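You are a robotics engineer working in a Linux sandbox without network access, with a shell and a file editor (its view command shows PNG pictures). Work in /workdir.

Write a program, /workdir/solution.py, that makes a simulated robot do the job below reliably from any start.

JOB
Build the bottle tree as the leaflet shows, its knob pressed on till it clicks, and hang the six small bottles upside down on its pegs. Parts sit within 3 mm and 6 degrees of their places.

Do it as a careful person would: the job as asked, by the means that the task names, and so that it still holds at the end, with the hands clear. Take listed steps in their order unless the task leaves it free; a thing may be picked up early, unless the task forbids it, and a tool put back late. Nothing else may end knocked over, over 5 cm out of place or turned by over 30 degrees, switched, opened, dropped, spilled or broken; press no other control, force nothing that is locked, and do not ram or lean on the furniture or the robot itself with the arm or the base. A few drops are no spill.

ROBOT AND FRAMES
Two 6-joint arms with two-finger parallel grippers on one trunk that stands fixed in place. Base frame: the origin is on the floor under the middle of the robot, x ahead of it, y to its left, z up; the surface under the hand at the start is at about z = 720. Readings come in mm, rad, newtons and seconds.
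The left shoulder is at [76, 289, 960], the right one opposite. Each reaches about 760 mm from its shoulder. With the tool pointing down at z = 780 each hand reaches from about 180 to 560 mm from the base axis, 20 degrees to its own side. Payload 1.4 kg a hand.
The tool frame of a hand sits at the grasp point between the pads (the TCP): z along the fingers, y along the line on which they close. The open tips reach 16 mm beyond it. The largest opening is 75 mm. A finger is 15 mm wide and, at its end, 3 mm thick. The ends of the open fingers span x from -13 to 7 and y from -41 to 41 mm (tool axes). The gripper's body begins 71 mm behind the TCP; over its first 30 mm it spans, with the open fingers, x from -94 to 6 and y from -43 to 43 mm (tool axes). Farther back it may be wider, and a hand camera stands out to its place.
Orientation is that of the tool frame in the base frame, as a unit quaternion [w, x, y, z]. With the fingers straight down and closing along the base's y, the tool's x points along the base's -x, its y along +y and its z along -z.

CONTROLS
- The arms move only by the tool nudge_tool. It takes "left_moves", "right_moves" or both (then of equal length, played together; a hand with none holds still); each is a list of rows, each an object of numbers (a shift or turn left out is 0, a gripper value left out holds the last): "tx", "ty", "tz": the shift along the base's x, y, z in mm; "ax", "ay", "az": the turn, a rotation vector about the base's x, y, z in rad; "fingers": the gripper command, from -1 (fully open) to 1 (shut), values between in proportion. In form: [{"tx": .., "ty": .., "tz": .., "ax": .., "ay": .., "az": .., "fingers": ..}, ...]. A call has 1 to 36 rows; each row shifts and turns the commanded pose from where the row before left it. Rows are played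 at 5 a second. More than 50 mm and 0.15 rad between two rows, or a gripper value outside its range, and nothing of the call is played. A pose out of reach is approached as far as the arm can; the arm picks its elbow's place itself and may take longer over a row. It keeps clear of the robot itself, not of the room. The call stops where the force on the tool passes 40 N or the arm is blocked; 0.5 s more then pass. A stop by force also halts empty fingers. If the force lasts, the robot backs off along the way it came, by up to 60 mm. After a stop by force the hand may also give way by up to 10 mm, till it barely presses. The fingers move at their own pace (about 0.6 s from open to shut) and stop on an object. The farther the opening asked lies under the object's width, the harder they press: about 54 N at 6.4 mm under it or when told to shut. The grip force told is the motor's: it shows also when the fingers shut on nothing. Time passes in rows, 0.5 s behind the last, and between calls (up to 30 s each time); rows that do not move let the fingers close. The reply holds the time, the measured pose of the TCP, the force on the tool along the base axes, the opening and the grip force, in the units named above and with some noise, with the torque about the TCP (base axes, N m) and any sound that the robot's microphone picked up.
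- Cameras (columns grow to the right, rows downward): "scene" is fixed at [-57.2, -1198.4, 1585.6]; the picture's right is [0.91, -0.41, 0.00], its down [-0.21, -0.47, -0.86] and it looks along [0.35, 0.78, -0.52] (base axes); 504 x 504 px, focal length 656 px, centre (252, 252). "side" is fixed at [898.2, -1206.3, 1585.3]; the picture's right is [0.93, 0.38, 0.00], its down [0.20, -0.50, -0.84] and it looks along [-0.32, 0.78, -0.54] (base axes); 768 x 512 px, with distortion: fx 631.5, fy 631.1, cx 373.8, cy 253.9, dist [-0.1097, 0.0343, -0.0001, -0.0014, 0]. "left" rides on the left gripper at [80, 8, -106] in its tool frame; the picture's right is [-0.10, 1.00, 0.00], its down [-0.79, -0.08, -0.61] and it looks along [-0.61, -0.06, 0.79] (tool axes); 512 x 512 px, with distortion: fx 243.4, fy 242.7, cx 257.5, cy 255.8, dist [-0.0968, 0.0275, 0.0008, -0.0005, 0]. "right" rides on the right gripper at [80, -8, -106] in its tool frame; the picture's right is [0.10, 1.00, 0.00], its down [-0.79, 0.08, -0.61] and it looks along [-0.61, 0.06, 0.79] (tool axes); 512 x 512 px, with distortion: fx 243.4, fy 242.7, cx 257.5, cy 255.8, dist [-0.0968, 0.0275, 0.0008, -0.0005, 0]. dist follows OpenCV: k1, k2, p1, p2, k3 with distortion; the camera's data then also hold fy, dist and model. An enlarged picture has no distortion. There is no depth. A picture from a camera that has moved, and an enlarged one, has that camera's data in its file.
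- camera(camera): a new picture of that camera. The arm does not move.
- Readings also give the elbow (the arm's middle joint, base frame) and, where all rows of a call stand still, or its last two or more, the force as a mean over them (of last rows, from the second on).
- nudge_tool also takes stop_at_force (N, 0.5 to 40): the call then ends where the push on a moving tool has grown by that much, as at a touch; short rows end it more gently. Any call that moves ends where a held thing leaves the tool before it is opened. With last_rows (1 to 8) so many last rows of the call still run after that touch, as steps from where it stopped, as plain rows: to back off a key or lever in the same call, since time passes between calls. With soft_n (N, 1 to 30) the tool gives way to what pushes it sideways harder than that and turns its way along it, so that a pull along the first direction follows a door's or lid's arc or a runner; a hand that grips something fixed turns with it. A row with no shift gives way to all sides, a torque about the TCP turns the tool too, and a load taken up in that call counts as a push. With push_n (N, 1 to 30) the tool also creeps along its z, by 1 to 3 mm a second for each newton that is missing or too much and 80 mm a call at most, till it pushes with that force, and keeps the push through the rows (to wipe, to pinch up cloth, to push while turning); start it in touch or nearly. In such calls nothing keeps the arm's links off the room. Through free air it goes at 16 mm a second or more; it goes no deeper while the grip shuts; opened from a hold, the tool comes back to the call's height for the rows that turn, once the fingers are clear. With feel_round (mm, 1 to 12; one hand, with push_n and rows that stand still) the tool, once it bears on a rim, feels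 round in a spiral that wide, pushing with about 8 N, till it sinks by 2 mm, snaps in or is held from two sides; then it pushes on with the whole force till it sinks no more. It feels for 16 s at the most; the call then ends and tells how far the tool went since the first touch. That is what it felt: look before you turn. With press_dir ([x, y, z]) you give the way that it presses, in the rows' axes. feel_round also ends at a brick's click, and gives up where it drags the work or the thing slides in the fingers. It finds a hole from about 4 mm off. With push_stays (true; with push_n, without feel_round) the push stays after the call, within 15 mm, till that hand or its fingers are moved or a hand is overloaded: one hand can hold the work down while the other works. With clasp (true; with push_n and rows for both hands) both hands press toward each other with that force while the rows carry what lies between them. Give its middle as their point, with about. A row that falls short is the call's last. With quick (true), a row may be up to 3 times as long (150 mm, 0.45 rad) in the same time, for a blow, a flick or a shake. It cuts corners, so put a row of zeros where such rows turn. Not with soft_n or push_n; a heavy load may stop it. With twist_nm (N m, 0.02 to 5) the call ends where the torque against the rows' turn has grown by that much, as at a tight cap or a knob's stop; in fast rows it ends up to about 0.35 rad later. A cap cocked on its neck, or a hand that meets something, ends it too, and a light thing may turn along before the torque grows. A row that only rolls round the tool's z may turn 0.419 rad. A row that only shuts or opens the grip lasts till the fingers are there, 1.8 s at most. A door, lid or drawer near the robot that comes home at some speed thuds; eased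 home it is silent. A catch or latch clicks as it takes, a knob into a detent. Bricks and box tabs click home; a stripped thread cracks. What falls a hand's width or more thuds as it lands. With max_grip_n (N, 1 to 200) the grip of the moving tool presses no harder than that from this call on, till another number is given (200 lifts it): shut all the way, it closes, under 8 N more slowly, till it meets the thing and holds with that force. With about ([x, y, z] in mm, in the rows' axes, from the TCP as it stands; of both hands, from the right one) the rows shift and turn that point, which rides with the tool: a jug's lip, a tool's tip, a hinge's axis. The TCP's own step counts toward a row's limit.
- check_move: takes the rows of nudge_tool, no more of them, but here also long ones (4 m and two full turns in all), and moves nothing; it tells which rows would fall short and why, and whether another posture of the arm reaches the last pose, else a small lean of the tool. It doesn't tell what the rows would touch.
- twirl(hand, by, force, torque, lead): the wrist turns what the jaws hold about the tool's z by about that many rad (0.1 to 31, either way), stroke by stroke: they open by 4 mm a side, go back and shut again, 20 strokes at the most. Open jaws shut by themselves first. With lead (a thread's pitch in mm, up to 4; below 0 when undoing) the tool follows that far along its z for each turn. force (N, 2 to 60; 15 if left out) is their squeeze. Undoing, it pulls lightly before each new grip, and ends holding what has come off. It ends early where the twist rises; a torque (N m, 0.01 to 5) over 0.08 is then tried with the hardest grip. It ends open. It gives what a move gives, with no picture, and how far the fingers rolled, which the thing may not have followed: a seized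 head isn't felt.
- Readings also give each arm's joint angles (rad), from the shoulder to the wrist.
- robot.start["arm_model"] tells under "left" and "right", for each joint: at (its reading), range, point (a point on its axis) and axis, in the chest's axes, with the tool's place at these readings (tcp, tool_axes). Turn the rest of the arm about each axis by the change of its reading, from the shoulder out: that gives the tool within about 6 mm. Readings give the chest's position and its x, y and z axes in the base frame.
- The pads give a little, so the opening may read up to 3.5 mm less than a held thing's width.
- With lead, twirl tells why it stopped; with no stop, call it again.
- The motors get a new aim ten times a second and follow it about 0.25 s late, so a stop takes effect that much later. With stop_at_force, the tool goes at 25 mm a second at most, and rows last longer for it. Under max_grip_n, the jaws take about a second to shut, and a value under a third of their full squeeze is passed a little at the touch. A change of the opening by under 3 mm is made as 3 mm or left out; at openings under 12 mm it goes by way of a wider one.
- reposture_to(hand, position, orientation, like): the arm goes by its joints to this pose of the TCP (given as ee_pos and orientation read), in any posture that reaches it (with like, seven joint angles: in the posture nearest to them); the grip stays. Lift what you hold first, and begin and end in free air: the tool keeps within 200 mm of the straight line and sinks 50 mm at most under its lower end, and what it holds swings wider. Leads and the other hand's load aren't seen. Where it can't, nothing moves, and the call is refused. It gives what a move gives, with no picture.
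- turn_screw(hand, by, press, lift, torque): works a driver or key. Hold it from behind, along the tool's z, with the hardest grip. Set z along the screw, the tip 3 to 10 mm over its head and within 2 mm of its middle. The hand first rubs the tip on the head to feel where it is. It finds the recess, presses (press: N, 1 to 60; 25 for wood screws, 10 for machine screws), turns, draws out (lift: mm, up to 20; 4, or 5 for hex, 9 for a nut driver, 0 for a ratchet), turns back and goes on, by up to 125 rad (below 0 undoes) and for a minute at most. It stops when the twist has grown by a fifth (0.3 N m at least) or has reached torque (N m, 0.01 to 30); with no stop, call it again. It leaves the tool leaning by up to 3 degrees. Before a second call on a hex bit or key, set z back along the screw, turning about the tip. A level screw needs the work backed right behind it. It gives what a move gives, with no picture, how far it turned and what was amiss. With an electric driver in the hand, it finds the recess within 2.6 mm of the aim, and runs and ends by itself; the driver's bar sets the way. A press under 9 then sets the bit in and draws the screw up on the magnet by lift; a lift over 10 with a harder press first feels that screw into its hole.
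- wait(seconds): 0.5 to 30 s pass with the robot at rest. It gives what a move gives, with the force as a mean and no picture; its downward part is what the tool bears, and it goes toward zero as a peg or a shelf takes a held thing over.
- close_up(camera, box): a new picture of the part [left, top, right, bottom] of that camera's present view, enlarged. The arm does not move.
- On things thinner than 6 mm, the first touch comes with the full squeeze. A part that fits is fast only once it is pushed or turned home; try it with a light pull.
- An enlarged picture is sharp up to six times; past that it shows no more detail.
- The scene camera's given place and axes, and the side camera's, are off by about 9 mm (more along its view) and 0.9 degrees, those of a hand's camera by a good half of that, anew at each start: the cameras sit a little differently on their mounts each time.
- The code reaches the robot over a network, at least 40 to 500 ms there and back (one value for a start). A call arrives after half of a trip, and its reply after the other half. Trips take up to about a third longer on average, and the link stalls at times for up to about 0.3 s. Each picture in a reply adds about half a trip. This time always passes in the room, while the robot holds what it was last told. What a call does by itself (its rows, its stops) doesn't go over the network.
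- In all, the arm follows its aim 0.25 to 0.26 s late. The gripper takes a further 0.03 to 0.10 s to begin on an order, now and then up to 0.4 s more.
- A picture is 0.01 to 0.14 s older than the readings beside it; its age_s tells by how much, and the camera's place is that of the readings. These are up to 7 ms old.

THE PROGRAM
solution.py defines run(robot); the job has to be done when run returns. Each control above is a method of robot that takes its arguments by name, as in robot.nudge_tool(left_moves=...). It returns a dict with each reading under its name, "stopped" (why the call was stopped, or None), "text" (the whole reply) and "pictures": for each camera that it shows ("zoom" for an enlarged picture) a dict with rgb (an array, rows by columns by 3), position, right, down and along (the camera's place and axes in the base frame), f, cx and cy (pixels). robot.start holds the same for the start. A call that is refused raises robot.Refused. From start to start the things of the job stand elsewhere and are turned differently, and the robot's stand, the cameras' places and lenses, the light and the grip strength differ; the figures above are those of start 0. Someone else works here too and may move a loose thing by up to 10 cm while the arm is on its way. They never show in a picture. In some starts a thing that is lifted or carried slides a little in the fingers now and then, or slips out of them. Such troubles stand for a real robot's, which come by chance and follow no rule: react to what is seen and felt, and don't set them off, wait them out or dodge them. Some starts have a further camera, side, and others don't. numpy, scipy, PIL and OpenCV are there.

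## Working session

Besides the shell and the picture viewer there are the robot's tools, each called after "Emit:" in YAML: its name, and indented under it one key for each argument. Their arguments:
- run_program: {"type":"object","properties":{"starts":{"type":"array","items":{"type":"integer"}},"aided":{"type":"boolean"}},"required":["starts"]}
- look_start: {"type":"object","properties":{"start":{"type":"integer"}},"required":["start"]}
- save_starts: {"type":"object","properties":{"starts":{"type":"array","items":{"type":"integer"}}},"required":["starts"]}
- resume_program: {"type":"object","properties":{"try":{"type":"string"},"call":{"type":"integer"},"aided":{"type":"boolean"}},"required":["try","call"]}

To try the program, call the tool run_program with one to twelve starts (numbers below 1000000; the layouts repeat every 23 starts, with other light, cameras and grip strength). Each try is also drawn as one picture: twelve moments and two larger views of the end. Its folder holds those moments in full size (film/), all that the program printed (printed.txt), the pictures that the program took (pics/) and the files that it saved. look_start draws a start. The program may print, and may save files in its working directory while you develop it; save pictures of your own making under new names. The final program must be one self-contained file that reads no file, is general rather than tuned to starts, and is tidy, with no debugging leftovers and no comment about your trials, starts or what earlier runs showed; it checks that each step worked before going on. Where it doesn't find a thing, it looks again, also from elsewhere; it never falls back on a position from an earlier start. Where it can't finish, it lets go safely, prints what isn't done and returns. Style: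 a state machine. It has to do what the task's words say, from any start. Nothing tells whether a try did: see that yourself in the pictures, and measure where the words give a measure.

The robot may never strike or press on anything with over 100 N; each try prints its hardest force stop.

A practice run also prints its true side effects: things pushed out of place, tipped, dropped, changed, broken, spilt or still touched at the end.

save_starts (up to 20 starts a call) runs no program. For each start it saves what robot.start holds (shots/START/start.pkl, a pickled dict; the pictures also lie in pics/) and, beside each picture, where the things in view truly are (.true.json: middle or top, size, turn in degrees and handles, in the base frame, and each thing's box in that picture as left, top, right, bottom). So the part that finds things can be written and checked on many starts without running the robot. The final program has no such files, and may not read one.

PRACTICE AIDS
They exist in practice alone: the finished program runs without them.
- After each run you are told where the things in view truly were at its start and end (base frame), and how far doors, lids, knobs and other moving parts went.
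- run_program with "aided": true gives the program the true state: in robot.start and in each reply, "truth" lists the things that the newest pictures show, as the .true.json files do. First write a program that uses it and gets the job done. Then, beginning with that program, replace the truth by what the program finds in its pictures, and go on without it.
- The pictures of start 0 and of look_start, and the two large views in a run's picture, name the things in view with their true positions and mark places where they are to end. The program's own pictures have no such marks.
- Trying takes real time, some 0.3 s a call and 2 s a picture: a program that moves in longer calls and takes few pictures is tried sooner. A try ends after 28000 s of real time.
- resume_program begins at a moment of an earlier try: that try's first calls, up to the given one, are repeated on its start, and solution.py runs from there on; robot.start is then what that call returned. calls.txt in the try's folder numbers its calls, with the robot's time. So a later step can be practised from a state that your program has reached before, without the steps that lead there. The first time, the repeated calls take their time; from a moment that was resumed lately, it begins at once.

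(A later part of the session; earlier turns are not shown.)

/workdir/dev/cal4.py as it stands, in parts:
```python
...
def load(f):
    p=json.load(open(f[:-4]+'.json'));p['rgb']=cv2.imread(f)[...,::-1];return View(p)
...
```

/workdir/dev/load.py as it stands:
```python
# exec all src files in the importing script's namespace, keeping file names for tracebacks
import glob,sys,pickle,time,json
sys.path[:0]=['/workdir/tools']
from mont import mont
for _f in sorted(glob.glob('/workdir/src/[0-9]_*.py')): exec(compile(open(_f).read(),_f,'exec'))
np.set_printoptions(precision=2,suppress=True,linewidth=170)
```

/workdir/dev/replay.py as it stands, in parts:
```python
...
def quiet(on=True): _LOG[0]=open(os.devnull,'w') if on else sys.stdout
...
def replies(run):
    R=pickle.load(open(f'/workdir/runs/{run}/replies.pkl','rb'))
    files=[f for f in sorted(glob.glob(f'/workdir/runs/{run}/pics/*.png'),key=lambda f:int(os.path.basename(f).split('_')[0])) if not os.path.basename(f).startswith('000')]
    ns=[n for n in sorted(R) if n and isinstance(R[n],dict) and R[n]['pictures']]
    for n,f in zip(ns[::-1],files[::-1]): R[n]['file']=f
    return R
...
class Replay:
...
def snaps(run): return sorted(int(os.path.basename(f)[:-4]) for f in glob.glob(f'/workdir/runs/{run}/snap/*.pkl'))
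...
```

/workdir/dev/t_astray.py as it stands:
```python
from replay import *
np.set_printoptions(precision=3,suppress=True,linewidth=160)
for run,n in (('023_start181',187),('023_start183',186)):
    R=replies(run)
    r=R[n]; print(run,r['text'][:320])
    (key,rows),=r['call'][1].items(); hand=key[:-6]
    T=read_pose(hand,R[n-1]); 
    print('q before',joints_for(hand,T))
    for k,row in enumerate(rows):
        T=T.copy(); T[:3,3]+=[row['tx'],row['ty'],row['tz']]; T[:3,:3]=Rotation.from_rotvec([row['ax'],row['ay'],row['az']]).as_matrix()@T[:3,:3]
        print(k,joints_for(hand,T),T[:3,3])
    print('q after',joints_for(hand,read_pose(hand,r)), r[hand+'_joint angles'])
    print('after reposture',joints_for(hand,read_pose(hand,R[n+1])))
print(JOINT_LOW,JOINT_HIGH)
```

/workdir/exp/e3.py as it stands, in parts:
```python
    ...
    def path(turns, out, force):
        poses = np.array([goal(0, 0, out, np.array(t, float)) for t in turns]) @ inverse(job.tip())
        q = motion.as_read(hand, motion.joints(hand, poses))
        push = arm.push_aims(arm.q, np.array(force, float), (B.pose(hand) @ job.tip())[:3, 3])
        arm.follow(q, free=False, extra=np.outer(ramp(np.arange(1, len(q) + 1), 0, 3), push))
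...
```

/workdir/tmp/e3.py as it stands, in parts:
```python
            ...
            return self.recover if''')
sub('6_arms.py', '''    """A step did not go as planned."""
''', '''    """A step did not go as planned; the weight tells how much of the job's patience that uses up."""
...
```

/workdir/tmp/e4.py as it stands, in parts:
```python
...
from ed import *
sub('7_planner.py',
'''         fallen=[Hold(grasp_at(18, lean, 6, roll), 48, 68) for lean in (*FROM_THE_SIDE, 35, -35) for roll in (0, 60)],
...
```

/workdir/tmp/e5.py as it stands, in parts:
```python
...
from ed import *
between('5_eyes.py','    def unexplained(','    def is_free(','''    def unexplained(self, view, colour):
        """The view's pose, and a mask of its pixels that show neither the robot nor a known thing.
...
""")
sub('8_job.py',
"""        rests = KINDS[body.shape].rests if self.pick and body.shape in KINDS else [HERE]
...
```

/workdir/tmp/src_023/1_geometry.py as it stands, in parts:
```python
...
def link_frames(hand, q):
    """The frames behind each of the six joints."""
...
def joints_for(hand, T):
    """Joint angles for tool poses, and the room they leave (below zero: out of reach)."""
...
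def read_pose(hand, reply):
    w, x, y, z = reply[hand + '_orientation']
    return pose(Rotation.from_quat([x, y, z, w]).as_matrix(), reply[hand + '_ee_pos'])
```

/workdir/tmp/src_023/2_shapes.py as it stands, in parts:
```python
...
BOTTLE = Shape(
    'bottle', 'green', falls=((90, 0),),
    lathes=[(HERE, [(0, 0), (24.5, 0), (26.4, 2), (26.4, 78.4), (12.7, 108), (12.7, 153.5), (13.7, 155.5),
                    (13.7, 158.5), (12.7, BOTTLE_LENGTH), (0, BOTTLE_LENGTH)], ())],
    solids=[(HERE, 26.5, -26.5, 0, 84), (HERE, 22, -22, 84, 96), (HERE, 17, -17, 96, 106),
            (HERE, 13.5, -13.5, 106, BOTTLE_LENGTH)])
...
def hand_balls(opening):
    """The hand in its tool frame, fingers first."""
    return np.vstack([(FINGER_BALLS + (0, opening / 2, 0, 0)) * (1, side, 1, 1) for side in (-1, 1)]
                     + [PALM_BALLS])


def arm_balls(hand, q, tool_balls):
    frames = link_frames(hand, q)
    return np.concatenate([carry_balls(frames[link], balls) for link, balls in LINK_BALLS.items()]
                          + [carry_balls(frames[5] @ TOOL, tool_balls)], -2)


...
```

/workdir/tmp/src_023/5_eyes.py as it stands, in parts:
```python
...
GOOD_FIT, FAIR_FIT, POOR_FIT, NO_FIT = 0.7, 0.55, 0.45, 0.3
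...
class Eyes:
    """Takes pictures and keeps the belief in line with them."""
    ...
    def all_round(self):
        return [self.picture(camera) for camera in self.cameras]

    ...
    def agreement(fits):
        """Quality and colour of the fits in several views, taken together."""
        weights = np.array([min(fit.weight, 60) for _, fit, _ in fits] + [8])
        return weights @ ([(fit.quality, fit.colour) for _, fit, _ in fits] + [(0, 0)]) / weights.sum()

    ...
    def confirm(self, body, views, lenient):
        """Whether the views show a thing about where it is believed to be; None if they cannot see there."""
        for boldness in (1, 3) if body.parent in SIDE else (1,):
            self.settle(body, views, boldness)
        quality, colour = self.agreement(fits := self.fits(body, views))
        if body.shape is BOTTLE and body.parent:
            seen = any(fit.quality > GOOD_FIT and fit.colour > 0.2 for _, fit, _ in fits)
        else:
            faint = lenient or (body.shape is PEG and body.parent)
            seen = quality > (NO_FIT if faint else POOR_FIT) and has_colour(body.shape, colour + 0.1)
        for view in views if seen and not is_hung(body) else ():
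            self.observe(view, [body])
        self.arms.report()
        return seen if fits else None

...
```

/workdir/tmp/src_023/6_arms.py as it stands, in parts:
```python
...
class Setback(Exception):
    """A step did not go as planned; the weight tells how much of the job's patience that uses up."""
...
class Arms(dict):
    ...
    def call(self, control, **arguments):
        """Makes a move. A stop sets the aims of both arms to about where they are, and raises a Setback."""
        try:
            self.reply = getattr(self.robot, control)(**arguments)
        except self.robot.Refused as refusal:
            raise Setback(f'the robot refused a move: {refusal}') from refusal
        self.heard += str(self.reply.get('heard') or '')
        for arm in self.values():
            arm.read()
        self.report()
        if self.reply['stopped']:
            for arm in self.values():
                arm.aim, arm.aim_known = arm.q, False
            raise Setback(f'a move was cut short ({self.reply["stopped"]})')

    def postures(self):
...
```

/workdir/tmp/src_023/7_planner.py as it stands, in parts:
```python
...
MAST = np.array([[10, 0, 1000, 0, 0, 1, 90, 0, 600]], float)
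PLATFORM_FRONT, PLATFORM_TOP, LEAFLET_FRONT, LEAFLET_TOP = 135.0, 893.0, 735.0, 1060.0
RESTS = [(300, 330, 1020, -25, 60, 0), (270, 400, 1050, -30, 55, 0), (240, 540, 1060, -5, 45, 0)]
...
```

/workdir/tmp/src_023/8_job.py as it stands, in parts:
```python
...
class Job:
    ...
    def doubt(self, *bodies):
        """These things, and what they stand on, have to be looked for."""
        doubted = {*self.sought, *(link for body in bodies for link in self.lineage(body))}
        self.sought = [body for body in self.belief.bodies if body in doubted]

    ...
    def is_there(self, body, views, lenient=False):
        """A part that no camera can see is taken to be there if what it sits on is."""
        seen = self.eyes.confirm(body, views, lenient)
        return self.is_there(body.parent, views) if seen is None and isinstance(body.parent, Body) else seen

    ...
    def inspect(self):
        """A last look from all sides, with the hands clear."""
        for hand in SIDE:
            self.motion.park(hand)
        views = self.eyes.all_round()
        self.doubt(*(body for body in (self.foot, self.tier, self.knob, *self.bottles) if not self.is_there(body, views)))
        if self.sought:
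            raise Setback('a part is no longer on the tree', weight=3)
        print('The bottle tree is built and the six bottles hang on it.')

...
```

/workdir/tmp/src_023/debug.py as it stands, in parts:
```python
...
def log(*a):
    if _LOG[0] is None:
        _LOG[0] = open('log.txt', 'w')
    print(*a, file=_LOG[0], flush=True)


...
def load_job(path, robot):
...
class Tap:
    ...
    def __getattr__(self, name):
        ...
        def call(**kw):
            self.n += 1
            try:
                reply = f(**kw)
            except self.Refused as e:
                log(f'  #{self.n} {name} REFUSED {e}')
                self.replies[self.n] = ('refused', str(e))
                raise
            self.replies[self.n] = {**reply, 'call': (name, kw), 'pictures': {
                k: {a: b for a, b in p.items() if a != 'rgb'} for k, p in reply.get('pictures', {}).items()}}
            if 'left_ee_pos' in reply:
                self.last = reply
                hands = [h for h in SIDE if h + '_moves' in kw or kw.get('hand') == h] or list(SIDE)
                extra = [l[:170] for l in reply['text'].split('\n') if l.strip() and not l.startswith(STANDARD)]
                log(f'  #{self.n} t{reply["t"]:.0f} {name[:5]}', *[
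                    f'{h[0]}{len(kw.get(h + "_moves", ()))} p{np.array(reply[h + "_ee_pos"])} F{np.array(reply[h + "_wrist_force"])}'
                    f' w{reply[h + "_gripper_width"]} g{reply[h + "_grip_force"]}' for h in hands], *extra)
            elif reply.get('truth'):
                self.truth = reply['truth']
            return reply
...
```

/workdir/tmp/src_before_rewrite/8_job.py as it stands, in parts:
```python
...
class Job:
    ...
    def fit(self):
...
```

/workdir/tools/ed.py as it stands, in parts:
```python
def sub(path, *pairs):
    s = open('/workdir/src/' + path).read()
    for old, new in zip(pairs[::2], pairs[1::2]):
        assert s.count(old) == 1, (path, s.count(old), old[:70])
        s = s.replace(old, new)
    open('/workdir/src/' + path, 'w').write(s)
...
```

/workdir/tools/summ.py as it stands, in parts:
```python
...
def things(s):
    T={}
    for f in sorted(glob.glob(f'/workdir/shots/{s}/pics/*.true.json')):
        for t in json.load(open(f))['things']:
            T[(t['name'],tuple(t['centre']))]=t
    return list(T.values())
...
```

```bash
cd /workdir/dev && export OMP_NUM_THREADS=1 OPENBLAS_NUM_THREADS=1 && sed -i "s/T=read_pose(hand,R\[n-1\]);/T=read_pose(hand,R[max(m for m in R if m<n and 'left_orientation' in R[m])]);/; s/print(run,r\['text'\]\[:320\])/print(run)/" t_astray.py && python t_astray.py | sed 's/np.float64//; s/array//' | cut -c1-130; sed -n 95,176p ../src/1_geometry.py
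```

```text
023_start181
q before (([-0.886,  0.445,  0.602, -0.529,  0.235,  0.462]), (0.8805013392480723))
0 (([-0.883,  0.45 ,  0.599, -0.526,  0.23 ,  0.462]), (0.8839966998238686)) [415.088 -42.062 865.414]
1 (([-0.885,  0.433,  0.616, -0.505,  0.257,  0.419]), (0.8667168259829081)) [410.797 -34.425 863.315]
2 (([-0.886,  0.409,  0.643, -0.475,  0.302,  0.34 ]), (0.8401594269570156)) [404.972 -21.79  859.805]
3 (([-0.887,  0.379,  0.677, -0.438,  0.359,  0.239]), (0.8064613585265779)) [397.368  -5.683 855.905]
4 (([-0.888,  0.348,  0.711, -0.4  ,  0.418,  0.137]), (0.7724014767507779)) [389.528  10.656 852.586]
5 (([-0.889,  0.317,  0.745, -0.36 ,  0.478,  0.032]), (0.7379533866621983)) [381.535  27.22  849.856]
6 (([-0.89 ,  0.285,  0.78 , -0.32 ,  0.539, -0.074]), (0.7030857344505317)) [373.471  44.009 847.726]
7 (([-0.892,  0.253,  0.815, -0.279,  0.601, -0.182]), (0.66776214160857)) [365.414  61.028 846.21 ]
8 (([-0.893,  0.22 ,  0.851, -0.236,  0.665, -0.293]), (0.631941560459309)) [357.437  78.284 845.327]
9 (([-0.894,  0.187,  0.887, -0.193,  0.73 , -0.406]), (0.5955391856733523)) [349.601  95.8   845.108]
10 (([-0.896,  0.153,  0.924, -0.148,  0.796, -0.522]), (0.558524820569561)) [341.968 113.565 845.593]
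11 (([-0.897,  0.119,  0.962, -0.103,  0.864, -0.64 ]), (0.520893865490403)) [334.599 131.541 846.83 ]
12 (([-0.898,  0.085,  1.   , -0.056,  0.933, -0.761]), (0.4825980682523294)) [327.532 149.688 848.876]
13 (([-0.899,  0.057,  1.032, -0.018,  0.989, -0.859]), (0.4514182090864689)) [322.108 164.303 851.142]
14 (([-0.899,  0.043,  1.047,  0.001,  1.017, -0.909]), (0.43576225323673246)) [319.496 171.568 852.485]
q after (([-0.891,  0.085,  0.981, -0.039,  0.887, -0.73 ]), (0.5015410786589172)) [0.892, 0.086, 0.0, 2.552, -0.038, 2.459, 0.731
after reposture (([-0.89 ,  0.086,  0.981, -0.03 ,  0.899, -0.744]), (0.5018080653750188))
023_start183
q before (([-0.464, -0.296,  1.052,  0.654,  0.746, -1.202]), (0.43099550329673875))
0 (([-0.464, -0.277,  1.05 ,  0.657,  0.711, -1.164]), (0.43323147513078064)) [255.509 289.117 859.2  ]
1 (([-0.441, -0.253,  1.065,  0.602,  0.705, -1.138]), (0.4181980805219663)) [258.756 291.705 852.579]
2 (([-0.396, -0.215,  1.083,  0.514,  0.696, -1.084]), (0.4000735100766688)) [265.051 297.533 843.398]
3 (([-0.339, -0.173,  1.113,  0.393,  0.681, -1.01 ]), (0.3703285288381126)) [272.187 305.5   831.84 ]
4 (([-0.282, -0.125,  1.139,  0.271,  0.664, -0.939]), (0.34406351385083767)) [279.052 314.045 820.626]
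5 (([-0.239, -0.078,  1.155,  0.174,  0.649, -0.887]), (0.3284144605162256)) [284.712 320.666 811.558]
6 (([-0.218, -0.054,  1.163,  0.125,  0.642, -0.861]), (0.32048460884281127)) [287.297 324.287 807.133]
q after (([-0.368, -0.205,  1.107,  0.44 ,  0.727, -1.093]), (0.3763448535408074)) [0.367, -0.204, 0.0, 2.677, 0.44, 2.295, 1.091]
after reposture (([-0.37 , -0.207,  1.107,  0.422,  0.725, -1.083]), (0.3758429956819045))
[-2.58  -1.535 -1.2   -1.535 -1.535 -2.059] [2.58  2.059 1.483 1.535 1.535 2.059]
    return np.arctan2(T[..., 1, 0], T[..., 0, 0])


def spread(*sigmas):
    """Covariance of independent errors."""
    return np.diag(np.square(np.hstack(sigmas).astype(float)))


FLIP = spin(0, np.pi)

# ----------------------------------------------------------------------------------- kinematics

SIDE = {'left': 1.0, 'right': -1.0}
OTHER = {'left': 'right', 'right': 'left'}
SHOULDER = {hand: np.array([60.0, 300.0 * side, 960.0]) for hand, side in SIDE.items()}
SHOULDER_LINK, UPPER_ARM, WRIST_LINK = 20.0, 264.0, 74.0
FOREARM = np.array([245.0, 0.0, 60.0])
WRIST_TO_TCP = np.array([44.0, 0.0, 166.3])
TOOL = spin(1, np.pi / 2) @ shift(*WRIST_TO_TCP)
JOINT_AXES = (2, 1, 1, 1, 2, 0)
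JOINT_LOW = np.array([-2.58, -1.535, -1.2, -1.535, -1.535, -2.059])
JOINT_HIGH = np.array([2.58, 2.059, 1.483, 1.535, 1.535, 2.059])
LINK_MASSES = ((0.0, (0, 0, 0)), (1.2, (0, 0, 132)), (1.0, (130, 0, 55)), (0.45, (60, 0, 50)),
               (0.35, (20, 0, 0)), (0.75, (81, 0, -9)))


def link_frames(hand, q):
    """The frames behind each of the six joints."""
    q = np.asarray(q, float)
    places = (SHOULDER[hand], (SHOULDER_LINK, 0, 0), (0, 0, UPPER_ARM), FOREARM,
              (WRIST_LINK, 0, 0), (0, 0, 0))
    frames = [np.eye(4)]
    for joint, (axis, place) in enumerate(zip(JOINT_AXES, places)):
        link = spin(axis, q[..., joint])
        link[..., :3, 3] = place
        frames.append(frames[-1] @ link)
    return frames[1:]


def tool_pose(hand, q):
    return link_frames(hand, q)[-1] @ TOOL


def joints_for(hand, T):
    """Joint angles for tool poses, and the room they leave (below zero: out of reach)."""
    wrist = T[..., :3, 3] - T[..., :3, :3] @ WRIST_TO_TCP - SHOULDER[hand]
    base = np.arctan2(wrist[..., 1], wrist[..., 0])
    M = spin(2, -base)[..., :3, :3] @ T[..., :3, :3] @ TOOL[:3, :3].T
    pitch = np.arctan2(-M[..., 2, 0], M[..., 0, 0])
    out = norm(wrist[..., :2]) - SHOULDER_LINK - WRIST_LINK * np.cos(pitch)
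    high = wrist[..., 2] + WRIST_LINK * np.sin(pitch)
    fore = norm(FOREARM)
    stretch = (out ** 2 + high ** 2 - UPPER_ARM ** 2 - fore ** 2) / (2 * UPPER_ARM * fore)
    bend = np.arccos(np.clip(stretch, -1, 1))
    lift = np.arctan2(out, high) - np.arctan2(fore * np.sin(bend), UPPER_ARM + fore * np.cos(bend))
    elbow = bend - np.arctan2(FOREARM[0], FOREARM[2])
    q = np.stack([base, lift, elbow, pitch - lift - elbow, np.arcsin(np.clip(M[..., 1, 0], -1, 1)),
                  np.arctan2(-M[..., 1, 2], M[..., 1, 1])], -1)
    return q, np.minimum(np.minimum(q - JOINT_LOW, JOINT_HIGH - q).min(-1), bend - 0.25)


def joint_steps(hand, q):
    """Columns: the motion that each joint gives the tool, as a small step in the base frame."""
    frames = link_frames(hand, q)
    axes = np.array([frame[:3, axis] for frame, axis in zip(frames, JOINT_AXES)])
    return np.vstack([np.cross([frame[:3, 3] for frame in frames], axes).T, axes.T])


def gravity_torques(hand, q, load):
    """N m at the joints, with a load in kg between the fingers."""
    frames, steps = link_frames(hand, q), joint_steps(hand, q)
    weights = [(link, mass, carry(frames[link], middle))
               for link, (mass, middle) in enumerate(LINK_MASSES)]
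    weights.append((5, load, (frames[5] @ TOOL)[:3, 3]))
    return sum(-0.00981 * mass * (np.r_[UP, np.cross(place, UP)] @ steps) * (np.arange(6) <= link)
               for link, mass, place in weights)


def read_pose(hand, reply):
    w, x, y, z = reply[hand + '_orientation']
    return pose(Rotation.from_quat([x, y, z, w]).as_matrix(), reply[hand + '_ee_pos'])
```

```bash
cd /workdir/dev && export OMP_NUM_THREADS=1 OPENBLAS_NUM_THREADS=1 && cat > t_astray3.py <<'E'
from replay import *
for run,n in (('023_start181',187),('023_start183',186)):
    R=replies(run); r=R[n]
    print(run,[k for k in r if k not in R[0]], r['text'][-420:])
    q=joints_for('left',read_pose('left',r))[0]
    print([f[:3,3] for f in link_frames('left',q)])
    b=arm_balls('left',q,hand_balls(39)); g=np.maximum(b[:,0]-PLATFORM_FRONT,b[:,2]-PLATFORM_TOP)-b[:,3]
    k=np.argsort(g)[:4]; print(k,b[k],g[k])
import collections
C=collections.Counter()
for d in sorted(glob.glob('/workdir/runs/02[123]*/replies.pkl')):
    R=pickle.load(open(d,'rb'))
    for n,r in R.items():
        if isinstance(r,dict) and 'left_ee_pos' in r:
            t=r.get('text','').split('chest axes')[-1].split('\n',1)[-1] if n else ''
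            t=[l for l in r.get('text','').split('\n') if l.split(':')[0] not in R[0]]
            for l in t: 
                C[l[:60]]+=1
                if 'short' in l or 'clear' in l: print(d.split('/')[3],n,l[:260])
print(C.most_common(20))
E
python t_astray3.py
```

```text
023_start181 ['left hand out of reach, approached as far as the arm can', "left joints allow a turn about the tool's z of", 'call'] .273, -0.198, 0.939, 0.069]
right_wrist_force: [3.6, -0.6, 2.7]
right_wrist_torque: [-0.01, -0.09, -0.1]
right_gripper_width: 39.0
right_grip_force: 0.1
right_joint angles: [-0.241, -0.354, 0.0, 1.981, 1.058, 1.216, -0.574]
right_elbow: [-10.0, -283.2, 1208.0]
left joints allow a turn about the tool's z of: [0.0, -1.222]
chest position: [0.1, 0.0, 960.1]
chest axes: [[1.0, 0.0, 0.0], [0.0, 1.0, 0.0], [0.0, 0.0, 1.0]]
[array([ 60., 300., 960.]), array([ 72.6, 284.4, 960. ]), array([  86.6,  267.1, 1223.1]), array([ 194.1,  134.1, 1037.6]), array([218.2, 104.4, 974.3]), array([218.2, 104.4, 974.3])]
[86 85 78 84] [[184.1 118.9 838.4  23. ]
 [191.5 118.  852.7  13. ]
 [221.7 105.4 972.   31. ]
 [200.2 117.4 867.3   9. ]] [26.1 43.5 55.7 56.2]
023_start183 ['left hand out of reach, approached as far as the arm can', "left joints allow a turn about the tool's z of", 'call'] : [0.252, -0.222, 0.941, 0.047]
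right_wrist_force: [4.0, 0.3, 2.7]
right_wrist_torque: [0.01, 0.16, -0.08]
right_gripper_width: 75.0
right_grip_force: 0.0
right_joint angles: [-0.222, -0.344, 0.0, 1.988, 1.07, 1.269, -0.621]
right_elbow: [-7.1, -285.1, 1208.1]
left joints allow a turn about the tool's z of: [0.0, -0.873]
chest position: [0.0, 0.1, 959.9]
chest axes: [[1.0, 0.0, 0.0], [0.0, 1.0, 0.0], [0.0, 0.0, 1.0]]
[array([ 60., 300., 960.]), array([ 78.7, 292.8, 960. ]), array([  28.6,  312.1, 1218.5]), array([ 214.2,  240.5, 1063.5]), array([229.9, 234.5, 991.4]), array([229.9, 234.5, 991.4])]
[86 85 84 83] [[179.2 195.3 865.9  23. ]
 [186.9 202.2 878.2  13. ]
 [195.6 210.3 890.5   9. ]
 [206.2 220.4 904.1   9. ]] [21.2 38.9 51.6 62.2]
023_start181 187 left hand out of reach, approached as far as the arm can: row 13 (row 13: the arm would meet the robot's body; short by 4.0 mm and 0.017 rad)
023_start183 186 left hand out of reach, approached as far as the arm can: row 4 (row 4: the arm would meet the robot's body; short by 5.0 mm and 0.0 rad)
[("left joints allow a turn about the tool's z of: [2.443, -1.5", 364), ("left joints allow a turn about the tool's z of: [2.618, -1.5", 331), ("left joints allow a turn about the tool's z of: [2.094, -2.0", 297), ("left joints allow a turn about the tool's z of: [2.793, -1.3", 250), ("left joints allow a turn about the tool's z of: [2.618, -1.3", 240), ("right joints allow a turn about the tool's z of: [2.967, -1.", 221), ("right joints allow a turn about the tool's z of: [2.094, -2.", 219), ("right joints allow a turn about the tool's z of: [1.745, -2.", 212), ("left joints allow a turn about the tool's z of: [1.92, -2.09", 206), ("right joints allow a turn about the tool's z of: [1.396, -2.", 206), ("right joints allow a turn about the tool's z of: [1.571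, -2.", 189), ("right joints allow a turn about the tool's z of: [2.094, -1.", 184), ("left joints allow a turn about the tool's z of: [2.443, -1.7", 175), ("left joints allow a turn about the tool's z of: [1.222, -2.7", 166), ("left joints allow a turn about the tool's z of: [1.396, -2.7", 159), ("left joints allow a turn about the tool's z of: [2.269, -1.7", 155), ("right joints allow a turn about the tool's z of: [2.793, -1.", 150), ("right joints allow a turn about the tool's z of: [1.92, -2.0", 146), ("left joints allow a turn about the tool's z of: [2.269, -1.9", 133), ("right joints allow a turn about the tool's z of: [2.443, -1.", 130)]
```

```bash
cd /workdir/dev && export OMP_NUM_THREADS=1 OPENBLAS_NUM_THREADS=1 && cat > t_insp.py <<'E'
from replay import *
quiet()
for d in sorted(glob.glob('/workdir/runs/02[13]*/log.txt')):
    run=d.split('/')[3]
    ns=[int(l.split('@')[1].split()[0]) for l in open(d) if l.startswith('== inspect')]
    if not ns: continue
    r=Replay(run,ns[0]);J=load_job(f'/workdir/runs/{run}/snap/{max(s for s in snaps(run) if s<=ns[0]):03d}.pkl',r)
    out=[]
    old=Eyes.confirm
    def confirm(self,body,views,*a):
        ok=old(self,body,views,*a)
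        if body.shape is BOTTLE:
            fits=self.fits(body,views)
            out.append((max([f.quality for _,f,_ in fits],default=0),ok,self.agreement(fits),' '.join(f'{v.camera[:2]} q{f.quality:.2f} c{f.colour:.2f} w{f.weight:.0f}' for v,f,_ in fits)))
        return ok
    Eyes.confirm=confirm
    try: J.inspect()
    except (Done,Setback): pass
    Eyes.confirm=old
    for o in sorted(out,key=lambda o:o[0])[:2]: print(run,*o[1:])
E
python t_insp.py; cd ..; python - <<'E'
import sys; sys.path.insert(0,'tools')
import json,glob
for s in range(0,17,2):
    o=[]
    for t in (s,s+23):
        f=glob.glob(f'shots/{t}/pics/*scene.true.json')[0]; d=json.load(open(f)); d=d['things'] if isinstance(d,dict) else d
        o.append([[round(v) for v in x['middle'][:2]] for x in d if 'foot' in x.get('name',x.get('what','')) or 'holder' in x.get('name',x.get('what',''))])
    print(s,o)
E
```

```text
The bottle tree is built and the six bottles hang on it.
021_start142 True [0.6 0.6] sc q0.69 c0.45 w41 ri q0.58 c0.80 w35 le q0.67 c0.67 w22 si q0.53 c0.52 w44
021_start142 True [0.8 0.5] sc q0.86 c0.67 w43 ri q0.89 c0.24 w50 le q0.73 c0.66 w44
The bottle tree is built and the six bottles hang on it.
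021_start143 True [0.8 0.6] sc q0.74 c0.38 w12 ri q0.80 c0.68 w25 le q0.88 c0.33 w40 si q0.88 c0.87 w42
021_start143 True [0.8 0.6] sc q0.88 c0.82 w18 ri q0.79 c0.38 w53 le q0.90 c0.66 w39 si q0.84 c0.91 w28
The bottle tree is built and the six bottles hang on it.
021_start146 True [0.7 0.4] sc q0.79 c0.84 w43 ri q0.76 c0.41 w27 le q0.83 c0.33 w40 si q0.76 c0.17 w36
021_start146 True [0.8 0.5] sc q0.89 c0.64 w50 ri q0.66 c0.00 w44 le q0.81 c0.78 w47 si q0.88 c0.73 w23
The bottle tree is built and the six bottles hang on it.
021_start150 True [0.8 0.6] sc q0.88 c0.63 w30 le q0.84 c0.54 w26 si q0.91 c0.80 w31
021_start150 True [0.8 0.6] sc q0.93 c0.80 w40 ri q0.89 c0.43 w44 le q0.87 c0.60 w43 si q0.77 c0.75 w14
The bottle tree is built and the six bottles hang on it.
023_start176 True [0.7 0.4] sc q0.83 c0.00 w39 ri q0.79 c0.62 w48 le q0.73 c0.10 w44 si q0.77 c0.92 w30
023_start176 True [0.8 0.4] sc q0.81 c0.86 w27 ri q0.94 c0.56 w31 si q0.78 c0.00 w42
The bottle tree is built and the six bottles hang on it.
023_start177 True [0.6 0.2] sc q0.75 c0.00 w41 ri q0.74 c0.62 w32 le q0.49 c0.02 w52 si q0.71 c0.19 w37
023_start177 True [0.8 0.4] sc q0.93 c0.94 w30 ri q0.86 c0.11 w53 le q0.90 c0.76 w32 si q0.52 c0.00 w24
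The bottle tree is built and the six bottles hang on it.
023_start178 True [0.6 0.4] sc q0.78 c0.55 w40 ri q0.71 c0.57 w23 le q0.60 c0.23 w27 si q0.63 c0.27 w10
023_start178 True [0.8 0.4] sc q0.92 c0.19 w36 ri q0.88 c0.56 w23 le q0.74 c0.46 w39
The bottle tree is built and the six bottles hang on it.
023_start180 True [0.8 0.4] sc q0.84 c0.94 w41 ri q0.75 c0.53 w22 le q0.86 c0.31 w22 si q0.86 c0.00 w34
023_start180 True [0.8 0.7] sc q0.93 c0.78 w46 ri q0.48 c0.94 w12 si q0.85 c0.79 w45
The bottle tree is built and the six bottles hang on it.
023_start181 True [0.7 0.6] sc q0.90 c0.90 w45 ri q0.40 c0.00 w34 le q0.75 c0.54 w42 si q0.88 c0.95 w31
023_start181 True [0.8 0.4] sc q0.92 c0.50 w49
The bottle tree is built and the six bottles hang on it.
023_start182 True [0.6 0.5] sc q0.77 c0.76 w36 ri q0.60 c0.33 w37 le q0.53 c0.63 w42 si q0.81 c0.37 w34
023_start182 True [0.7 0.5] le q0.57 c0.50 w26 si q0.87 c0.71 w34
023_start183 False [0.6 0.4] sc q0.59 c0.44 w29 ri q0.67 c0.19 w34 le q0.63 c0.71 w42 si q0.63 c0.22 w34
023_start183 True [0.7 0.3] ri q0.87 c0.73 w33 le q0.76 c0.07 w52
The bottle tree is built and the six bottles hang on it.
023_start185 True [0.7 0.2] sc q0.85 c0.00 w42 ri q0.74 c0.76 w35 le q0.53 c0.00 w42 si q0.79 c0.42 w29
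023_start185 True [0.8 0.5] sc q0.95 c0.96 w32 ri q0.84 c0.50 w33 si q0.77 c0.00 w28Traceback (most recent call last):
  File "<stdin>", line 7, in <module>
KeyError: 'middle'
```

```bash
cd /workdir && export OMP_NUM_THREADS=1 OPENBLAS_NUM_THREADS=1 && python - <<'E'
import sys; sys.path.insert(0,'tools')
from ed import *
sub('7_planner.py','PLATFORM_FRONT, PLATFORM_TOP, LEAFLET_FRONT, LEAFLET_TOP = 135.0, 893.0,','PLATFORM_FRONT, PLATFORM_TOP, LEAFLET_FRONT, LEAFLET_TOP = 160.0, 910.0,')
sub('6_arms.py','''        if self.reply['stopped']:
            for arm in self.values():
                arm.aim, arm.aim_known = arm.q, False
            raise Setback(f'a move was cut short ({self.reply["stopped"]})')
''','''        if stop := self.reply['stopped'] or next((key for key in self.reply if 'out of reach' in key), None):
            for arm in self.values():
                arm.aim, arm.aim_known = arm.q, False
            raise Setback(f'a move was cut short ({stop})')
''')
sub('5_eyes.py','''any(fit.quality > GOOD_FIT and fit.colour > 0.2 for''','''any(fit.quality > (FAIR_FIT if lenient else GOOD_FIT) and fit.colour > 0.2 for''')
sub('8_job.py','''        views = self.eyes.all_round()
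        self.doubt(*(body for body in (self.foot, self.tier, self.knob, *self.bottles) if not self.is_there(body, views)))
''','''        views, parts = self.eyes.all_round(), (self.foot, self.tier, self.knob, *self.bottles)
        self.doubt(*(part for part in parts if not self.is_there(part, views, lenient=bool(self.setbacks))))
''')
E
cat dev/t_all.py; cat dev/par.sh; cat tools/summ.py | head -20; cd dev; timeout 550 ./par.sh t_all.py "0 1 2 3 4 5 6 7 8 9 10 11" "12 13 14 15 16 17 18 19 20 21 22" | cut -c1-200
```

```text
from t_fall import *
import os
for s in map(int,sys.argv[1:]):
    J,_=world(s,0);J.gathered=0;ideal(J);t0=time.time();o=play(J,lambda:False)
    H=np.concatenate([h for _,h in J.heights])
    print(s,o.replace('fetc:','').replace(' appr','.').replace(' hand','>').replace('turn','T').replace(' ',''),J.rows,'%.0fs'%(time.time()-t0),len(H),(H>340).sum(),(H>375).sum(),(np.array(J.xs)<285).sum(),
          ' '.join('%.0f'%(h.max()/10)+(';' if f else '/%.0f@%.0f'%(h[-1]/10,y/10)) for (f,h),y in zip(J.heights,J.ys)) if os.environ.get('V') else '',flush=True)
#!/bin/bash
# par.sh script "args1" "args2"
export OMP_NUM_THREADS=1 OPENBLAS_NUM_THREADS=1
cd /workdir/dev
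python $1 $2 > ../tmp/o1.txt 2>&1 &
python $1 $3 > ../tmp/o2.txt 2>&1
wait; cat ../tmp/o1.txt ../tmp/o2.txt
import json,glob,pickle,sys
import numpy as np
def things(s):
    T={}
    for f in sorted(glob.glob(f'/workdir/shots/{s}/pics/*.true.json')):
        for t in json.load(open(f))['things']:
            T[(t['name'],tuple(t['centre']))]=t
    return list(T.values())
if __name__=='__main__':
  for s in range(0,40):
    d=pickle.load(open(f'shots/{s}/start.pkl','rb'))
    T=things(s)
    print('---',s,list(d['pictures']), d['left_ee_pos'],d['right_ee_pos'], d['chest position'], np.round(d['pictures']['scene']['position']))
    if s>=23 and s>26: continue
    for n in sorted(set(t['name'] for t in T)):
        L=[t for t in T if t['name']==n]
        print('  ',n,len(L),L[0]['size'],L[0]['foot_top_z'],[ (int(t['centre'][0]),int(t['centre'][1])) +((t['yaw'],) if n in('bottle tree foot','upper tier','peg holder') else ()) for t in L] if n!='draining peg' else '')
0 l.l.r.l.l.r.r.Tr.r>.Tr>.l>.r>.Tr>.Tr>.inspect 933 19s 249 31 8 21 
1 l.l.l.r.Tl.l.l.Tl.l>.r>.Tr>.r>.Tr>.Tr>.inspect 917 8s 244 8 0 7 
2 r.l.l.l.Tl.l.Tl.Tl.r>.Tr>.Tr>.r>.Tr>.TTr>.inspect 1022 11s 255 11 0 0 
3 l.l.r.l.l.l.r.Tl.r>.l>.Tr>.r>.Tr>.Tr>.inspect 956 13s 260 13 0 2 
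4 l.l.l.r.r.r.r.Tl.r>.r>.Tr>.r>.Tr>.Tr>.inspect 921 13s 258 19 0 2 
5 gathlput_l.l.l.l.r.l.l.Tl.r>.r>.Tr>.r>.r>.Tr>.inspect 981 15s 275 21 6 0 
6 l.l.l.l.Tl.l.l.Tl.r>.r>.Tr>.r>.Tr>.Tr>.inspect 901 10s 256 24 0 0 
7 l.l.r.l.l.r.r.Tl.r>.l>.Tr>.r>.Tr>.Tr>.inspect 912 8s 246 9 0 0 
8 l.lput_r.r.l.l.l.r.Tl.r>.Tr>.Tr>.r>.Tr>.Tr>.inspect 995 9s 272 5 0 0 
9 l.l.l.l.l.l.l.l.l>.r>.r>.l>.r>.Tr>.inspect 915 7s 250 14 0 15 
10 l.l.r.r.l.l.l.r.r>.Tr>.TTr>.r>.Tr>.Tr>put_r>T.inspect 974 15s 274 23 0 14 
11 l.lput_r.l.r.Tl.l.r.Tl.r>.l>.Tr>.r>.Tr>.Tr>.inspect 963 8s 255 8 0 2 
12 l.l.r.l.l.l.r.Tl.r>.Tr>.Tl>.r>.Tr>.Tr>.inspect 948 10s 242 16 0 0 
13 gathrput_gathrput_r.l.r.r.r.l.r.Tl.r>.Tr>.Tr>.r>.l>.Tr>.inspect 998 14s 266 13 0 0 
14 l.l.r.l.r.l.l.Tl.r>.l>.Tr>.r>.l>.Tr>.inspect 908 13s 260 18 3 0 
15 l.l.l.l.Tl.l.l.Tl.r>.l>.Tr>.r>.l>.Tr>.inspect 830 8s 225 13 0 0 
16 l.l.l.l.r.l.l.Tl.r>.l>.Tr>.r>.Tr>.Tr>.inspect 918 11s 236 21 0 0 
17 l.l.r.l.l.r.r.l.r>.l>.Tr>.r>.r>.Tr>.inspect 975 10s 282 24 0 33 
18 l.l.r.l.Tl.l.r.Tl.r>.l>.Tr>.r>.Tr>.Tr>.inspect 912 8s 231 19 0 1 
19 l.l.r.l.l.l.l.Tl.r>.Tr>.Tr>.r>.Tr>.Tr>.inspect 940 17s 236 20 0 0 
20 r.r.r.l.l.l.r.Tr.r>.Tr>.Tr>.r>.Tr>.Tr>.inspect 933 9s 255 13 0 0 
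21 l.l.l.l.r.l.l.Tl.r>.l>.Tr>.r>.Tr>.Tr>.inspect 916 10s 255 5 0 1 
22 l.l.l.l.Tl.l.l.Tl.l>.r>.Tr>.r>.l>.Tr>.inspect 882 10s 251 16 0 1 
```

```bash
cd /workdir && python - <<'E'
import sys; sys.path.insert(0,'tools')
from summ import things
for s in range(0,17):
    print(s,[[(round(t['centre'][0]),round(t['centre'][1]),t['yaw']) for t in things(k) if t['name'] in('bottle tree foot','peg holder')] for k in (s,s+23)])
E
cat dev/t_fall.py | head -80
```

```text
0 [[(429, -71, -94.0), (353, 199, -89.0)], [(429, -71, -94.0), (353, 199, -89.0)]]
1 [[(547, -56, 90.0), (480, 217, -102.0)], [(547, -56, 90.0), (480, 217, -102.0)]]
2 [[(586, -46, 168.0), (485, 254, -103.0)], [(586, -46, 168.0), (485, 254, -103.0)]]
3 [[(486, -38, -76.0), (352, 253, -74.0)], [(486, -38, -76.0), (352, 253, -74.0)]]
4 [[(453, -14, -179.0), (326, 213, -95.0)], [(453, -14, -179.0), (326, 213, -95.0)]]
5 [[(427, 4, -105.0), (487, 278, -94.0)], [(427, 4, -105.0), (487, 278, -94.0)]]
6 [[(501, 58, 87.0), (439, 308, -71.0)], [(501, 58, 87.0), (439, 308, -71.0)]]
7 [[(470, -71, -74.0), (347, 207, -111.0)], [(470, -71, -74.0), (347, 207, -111.0)]]
8 [[(537, -128, -93.0), (444, 137, -121.0)], [(537, -127, -93.0), (444, 137, -121.0)]]
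9 [[(398, 158, -83.0), (330, 423, -84.0)], [(398, 158, -83.0), (330, 423, -84.0)]]
10 [[(447, -109, -5.0), (461, 168, -74.0)], [(447, -109, -5.0), (461, 168, -74.0)]]
11 [[(598, -88, 86.0), (503, 171, -78.0)], [(598, -88, 86.0), (503, 172, -78.0)]]
12 [[(500, -49, -93.0), (410, 198, -121.0)], [(500, -49, -93.0), (410, 198, -121.0)]]
13 [[(485, -162, -171.0), (434, 137, -100.0)], [(485, -162, -171.0), (434, 137, -100.0)]]
14 [[(413, 3, 1.0), (430, 265, -89.0)], [(413, 3, 1.0), (430, 265, -89.0)]]
15 [[(519, 8, -5.0), (534, 279, -117.0)], [(519, 8, -5.0), (534, 279, -117.0)]]
16 [[(477, -14, -93.0), (483, 255, -74.0)], [(477, -14, -93.0), (483, 255, -74.0)]]
# dry run of the real states with ideal motion
from fall import *
def ideal(J):
    B,P=J.belief,J.planner;J.rows=0
    def go(h,q,op=None):
        B.visit({**B.postures,h:Posture(q,np.zeros(6),op or B.postures[h].opening)})
    J.heights=[];J.ys=[];J.xs=[]
    def travel(h,q,op=None):
        path=paced(h,P.way(h,q,op or B.postures[h].opening),BRISK);J.rows+=len(path);go(h,q,op);b=B.held(h)
        if b: J.xs+=list((tool_pose(h,path)@b.local@[0,0,b.shape.middle[2],1])[:,0])
        if b and b.shape is BOTTLE: J.ys.append(B.pose(h)[1,3]);J.heights.append((J.pick.hold in KINDS[BOTTLE].fitting,(tool_pose(h,path)@b.local@[0,0,62,1])[:,2]-720))
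    J.motion.travel=travel
    J.motion.slide=lambda h,T,*a,**k:go(h,Motion.joints(h,T))
    J.motion.sweep=lambda h,T,*a,**k:go(h,Motion.joints(h,T)[-1])
    def take(p):
        G=B.pose(p.part)@p.grasp;travel(p.hand,Motion.joints(p.hand,G@shift(z=-70)),p.hold.opening);J.ways_out[p.hand]=B.pose(p.hand),p.hold.opening;go(p.hand,Motion.joints(p.hand,G),p.hold.width)
    J.take=take;J.expect=lambda *a:None
    for h,a in J.arms.items(): a.relax=lambda:None;a.set_fingers=lambda o,h=h:go(h,B.joints[h],o)
    def approach():
        h=J.pick.hand;J.motion.park(OTHER[h]);travel(h,Motion.joints(h,J.tool_at(J.fitting.seat.kind.depth+30)));J.motion.slide(h,J.tool_at(0));J.release()
        J.setbacks,J.turns,J.unchecked=[],0,False;return J.choose
    J.approach=approach
def play(J,until):
    st,o=J.choose,''
    try:
        while not until() and len(o)<600:
            n=st.__name__
            if n in('give_up','inspect'): return o+n
            try: st=st()
            except Setback as e:
                o+='!'+str(e)[:22]+' ';st=J.choose
                if o.count('!')>3: raise
                continue
            if n!='choose':
                k=KINDS[J.part.shape];o+=n[:4]+(':'+J.pick.hand[0]+(str(k.fallen.index(J.pick.hold)) if J.pick.hold in k.fallen else 'M'*J.pick.hold.tight) if n=='fetch' else '')+' '
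    except Setback as e: o+='!!'+str(e)
    return o
if __name__=='__main__':
    import collections;C=collections.Counter()
    for i,(s,stage,T) in enumerate(pickle.load(open(f'/workdir/tmp/falls{sys.argv[1]}.pkl','rb'))):
        if sys.argv[2:] and str(i) not in sys.argv[2:]: continue
        J,part=world(s,stage);J.belief.put(part,None,T,np.eye(6));ideal(J);t0=time.time()
        old=J.planner.picks;J.planner.picks=lambda g:old([[part]])
        o=play(J,lambda:isinstance(part.parent,Body));ok=isinstance(part.parent,Body);C[part.shape.name,ok]+=1
        m=carry(T,part.shape.middle*UP)
        if not ok or o.count('put_')>1 or time.time()-t0>25: print(i,s,part.shape.name,m.round(),'r%.0f h%.0f up%.2f'%(norm((m-J.foot.local[:3,3])[:2]),distances(m[None],carry_solids(J.holder.local,HOLDER.solids))[0],T[2,2]),o[:90],'%.0fs'%(time.time()-t0),flush=True)
    print(sorted(C.items()))
```

```bash
cd /workdir && cat dev/fall.py | head -40; python - <<'E'
import sys; sys.path.insert(0,'tools')
from summ import things
import numpy as np
for s in range(23):
    T=things(s); f=[t for t in T if 'foot' in t['name']][0]; c=np.array(f['centre'][:2])
    rel=lambda n:[tuple((np.array(t['centre'][:2])-c).round().astype(int).tolist()) for t in T if n in t['name']]
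    B=np.array([t['centre'][:2] for t in T if 'sauce' in t['name']])
    print(s,c.round(),'H',*rel('holder'),'T',*rel('tier'),'K',*rel('knob'),'B',*sorted(rel('sauce')),'far %.0f'%np.minimum(np.hypot(*(B-(60,-300)).T),np.hypot(*(B-(60,300)).T)).max())
E
```

```text
# quasi-static drop: poses of fallen parts near their way to the tree
from t_plan import *
from scipy.optimize import minimize
def world(s,stage):
    J=Job(Rb);B=J.belief;L=layout(s);Z=np.eye(6)*1e-6;J.sought=[];J.gathered=9
    for n in('foot','holder','tier','knob'): B.put(getattr(J,n),None,L[n],Z)
    for b,T in zip(J.bottles,L['bottles']): B.put(b,None,T,Z)
    for b,T in zip(J.pegs,HOLES): B.put(b,J.holder,T,Z)
    order=[J.tier,J.knob,*J.pegs,*sorted(J.bottles,key=J.planner.elbow_room)]
    for st,b in zip(J.seats[:stage],order): B.put(b,st.owner,st.frame@st.kind.slump@inverse(st.kind.tip),Z);st.part=b
    J.eyes.look=lambda *a:None
    for h in SIDE: B.visit({**B.postures,h:Posture(J.planner.rest(h),np.zeros(6),OPEN)})
    return J,order[stage]
def drop(J,part,rng):
    B=J.belief;S=np.vstack([J.planner.solids(part)[1:],carry_solids(J.foot.local,np.array([[0,0,-10,0,0,1,120,0,15.]]))]);sh=part.shape
    bl=[]
    for x,y,z,*a,r,_,h in sh.solids:
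        a=np.array(a);u=unit(np.cross(a,(.6,.8,0)));v=np.cross(a,u);e=min(3,r)if r>8 else r
        for t in np.linspace(e-h,h-e,int(2*h/7)+2): bl+=[(*(np.array([x,y,z])+t*a+(r-e)*(np.cos(g)*u+np.sin(g)*v)),e) for g in np.arange(0,6.28,.35 if r>8 else 7)]
    bl=np.array(bl);com=sh.middle*UP*(.8 if sh is BOTTLE else 1.2 if sh is KNOB else 1);bl[:,:3]-=com
    goal=J.foot.local[:3,3] if sh is not BOTTLE else np.array([400,-100,0])
    p=B.pose(part)[:3,3];p=p+rng.uniform(0,.9)*(goal-p)+rng.normal(0,35,3);p[0]=max(p[0],330);p[2]=1100
    T=pose(Rotation.random(random_state=rng).as_matrix(),p)
    gap=lambda T:np.minimum(distances(P:=carry(T,bl[:,:3]),S),P[...,2]-TABLE)-bl[:,3]
    while gap(T).min()>0: T[2,3]-=max(gap(T).min(),1)
    S=S[norm(S[:,:2]-p[:2])<300] if (norm(S[:,:2]-p[:2])<300).any() else S
    k=np.array([1,1,1,.02,.02,.02]);E=lambda T:T[...,2,3]+2*(gap(T).clip(max=0)**2).sum(-1)
    for _ in range(6):
        def f(x):
            e=E(T@pose_of_step((x+np.vstack([np.zeros(6),np.eye(6)*1e-4]))*k));return e[0],(e[1:]-e[0])/1e-4
        e0=E(T);T=T@pose_of_step(k*minimize(f,np.zeros(6),jac=True,method='L-BFGS-B',bounds=[(-30,30)]*6,options=dict(maxiter=80,ftol=1e-7)).x)
        if e0-E(T)<.5: break
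    return T@shift(*-com)
if __name__=='__main__':
    rng=np.random.default_rng(int(sys.argv[1]));out=[]
    for s in range(23):
        for stage in (0,0,1,int(rng.integers(2,5)),int(rng.integers(2,8)),int(rng.integers(8,14))):
            J,part=world(s,stage);out.append((s,stage,drop(J,part,rng)))
    pickle.dump(out,open(f'/workdir/tmp/falls{sys.argv[1]}.pkl','wb'))
0 [429. -71.] H (-76, 270) T (249, 510) K (219, 223) B (-34, -216) (44, -320) (60, -207) (189, -460) (212, -55) (245, -276) far 616
1 [547. -56.] H (-67, 273) T (92, 229) K (127, 367) B (-202, -3) (-148, -477) (-117, -207) (-95, -329) (-5, -230) (52, -341) far 548
2 [586. -46.] H (-101, 300) T (-221, 13) K (79, 323) B (-221, -424) (-130, -543) (-102, -267) (-93, -369) (38, -386) (99, -282) far 626
3 [486. -38.] H (-134, 291) T (25, 272) K (51, 464) B (-41, -204) (28, -315) (87, -449) (120, -214) (203, -10) (216, -314) far 678
4 [453. -14.] H (-127, 227) T (34, 280) K (79, 395) B (-71, -402) (13, -318) (33, -456) (135, -195) (287, -201) (312, -324) far 706
5 [427.   4.] H (60, 274) T (96, 476) K (-29, 478) B (14, -263) (118, -393) (145, -248) (258, -424) (270, -214) (329, 1) far 756
6 [501.  58.] H (-62, 250) T (80, 283) K (-7, 454) B (-81, -471) (-4, -202) (9, -356) (21, -463) (183, -346) (190, -131) far 671
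7 [470. -71.] H (-123, 278) T (-91, 455) K (151, 406) B (-95, -410) (-6, -226) (15, -308) (106, -378) (166, -229) (209, -23) far 652
8 [ 537. -128.] H (-93, 265) T (76, 461) K (64, 244) B (-139, -379) (-125, -479) (-49, -385) (-39, -229) (55, -445) (113, -217) far 598
9 [398. 158.] H (-68, 265) T (168, 223) K (104, 417) B (-18, -207) (55, -319) (169, -208) (226, -446) (266, -345) (280, -69) far 653
10 [ 447. -109.] H (14, 277) T (165, 203) K (161, 325) B (-162, -539) (-135, -402) (-115, -312) (-12, -410) (4, -289) (201, -255) far 591
11 [598. -88.] H (-95, 259) T (76, 248) K (40, 367) B (-205, -8) (-178, -198) (-157, -414) (-98, -223) (34, -320) (101, -197) far 639
12 [500. -49.] H (-90, 247) T (72, 235) K (49, 497) B (-117, -450) (-102, -220) (-63, -331) (11, -228) (179, -325) (207, -124) far 659
13 [ 485. -162.] H (-51, 299) T (132, 260) K (131, 492) B (-127, -331) (-77, -216) (14, -268) (119, -440) (225, -55) (337, -65) far 765
14 [413.   3.] H (17, 262) T (151, 245) K (-24, 467) B (-76, -381) (3, -252) (73, -333) (187, 134) (196, -327) (222, -109) far 607
15 [519.   8.] H (15, 271) T (-135, 457) K (137, 331) B (-100, -343) (-81, -216) (-1, -249) (37, -364) (222, -269) (261, -371) far 723
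16 [477. -14.] H (6, 269) T (173, 234) K (85, 428) B (-32, -222) (-3, -324) (115, -240) (177, -375) (182, -160) (256, -274) far 673
17 [388. -39.] H (-51, 242) T (204, 217) K (64, 415) B (-58, -424) (-37, -296) (47, -370) (75, -273) (265, -425) (294, -124) far 637
18 [564. -50.] H (-100, 254) T (33, 232) K (44, 496) B (-173, -382) (-125, -182) (-80, -417) (-11, -276) (144, -370) (195, -183) far 702
19 [461. -38.] H (-31, 299) T (146, 247) K (79, 429) B (-84, -357) (-83, -265) (-5, -464) (-4, -228) (70, -259) (149, -338) far 555
20 [ 539. -102.] H (-143, 284) T (1, 259) K (-197, 130) B (-183, -254) (-95, -318) (-93, -210) (-18, -456) (20, -345) (160, -282) far 644
21 [523. -14.] H (-132, 312) T (56, 235) K (100, 362) B (-137, -390) (-122, -284) (-21, -215) (-17, -351) (122, -198) (216, -188) far 686
22 [468.  64.] H (-150, 264) T (-13, 276) K (172, 386) B (-196, -59) (-100, -437) (-58, -343) (121, -214) (129, -396) (164, -505) far 589
```

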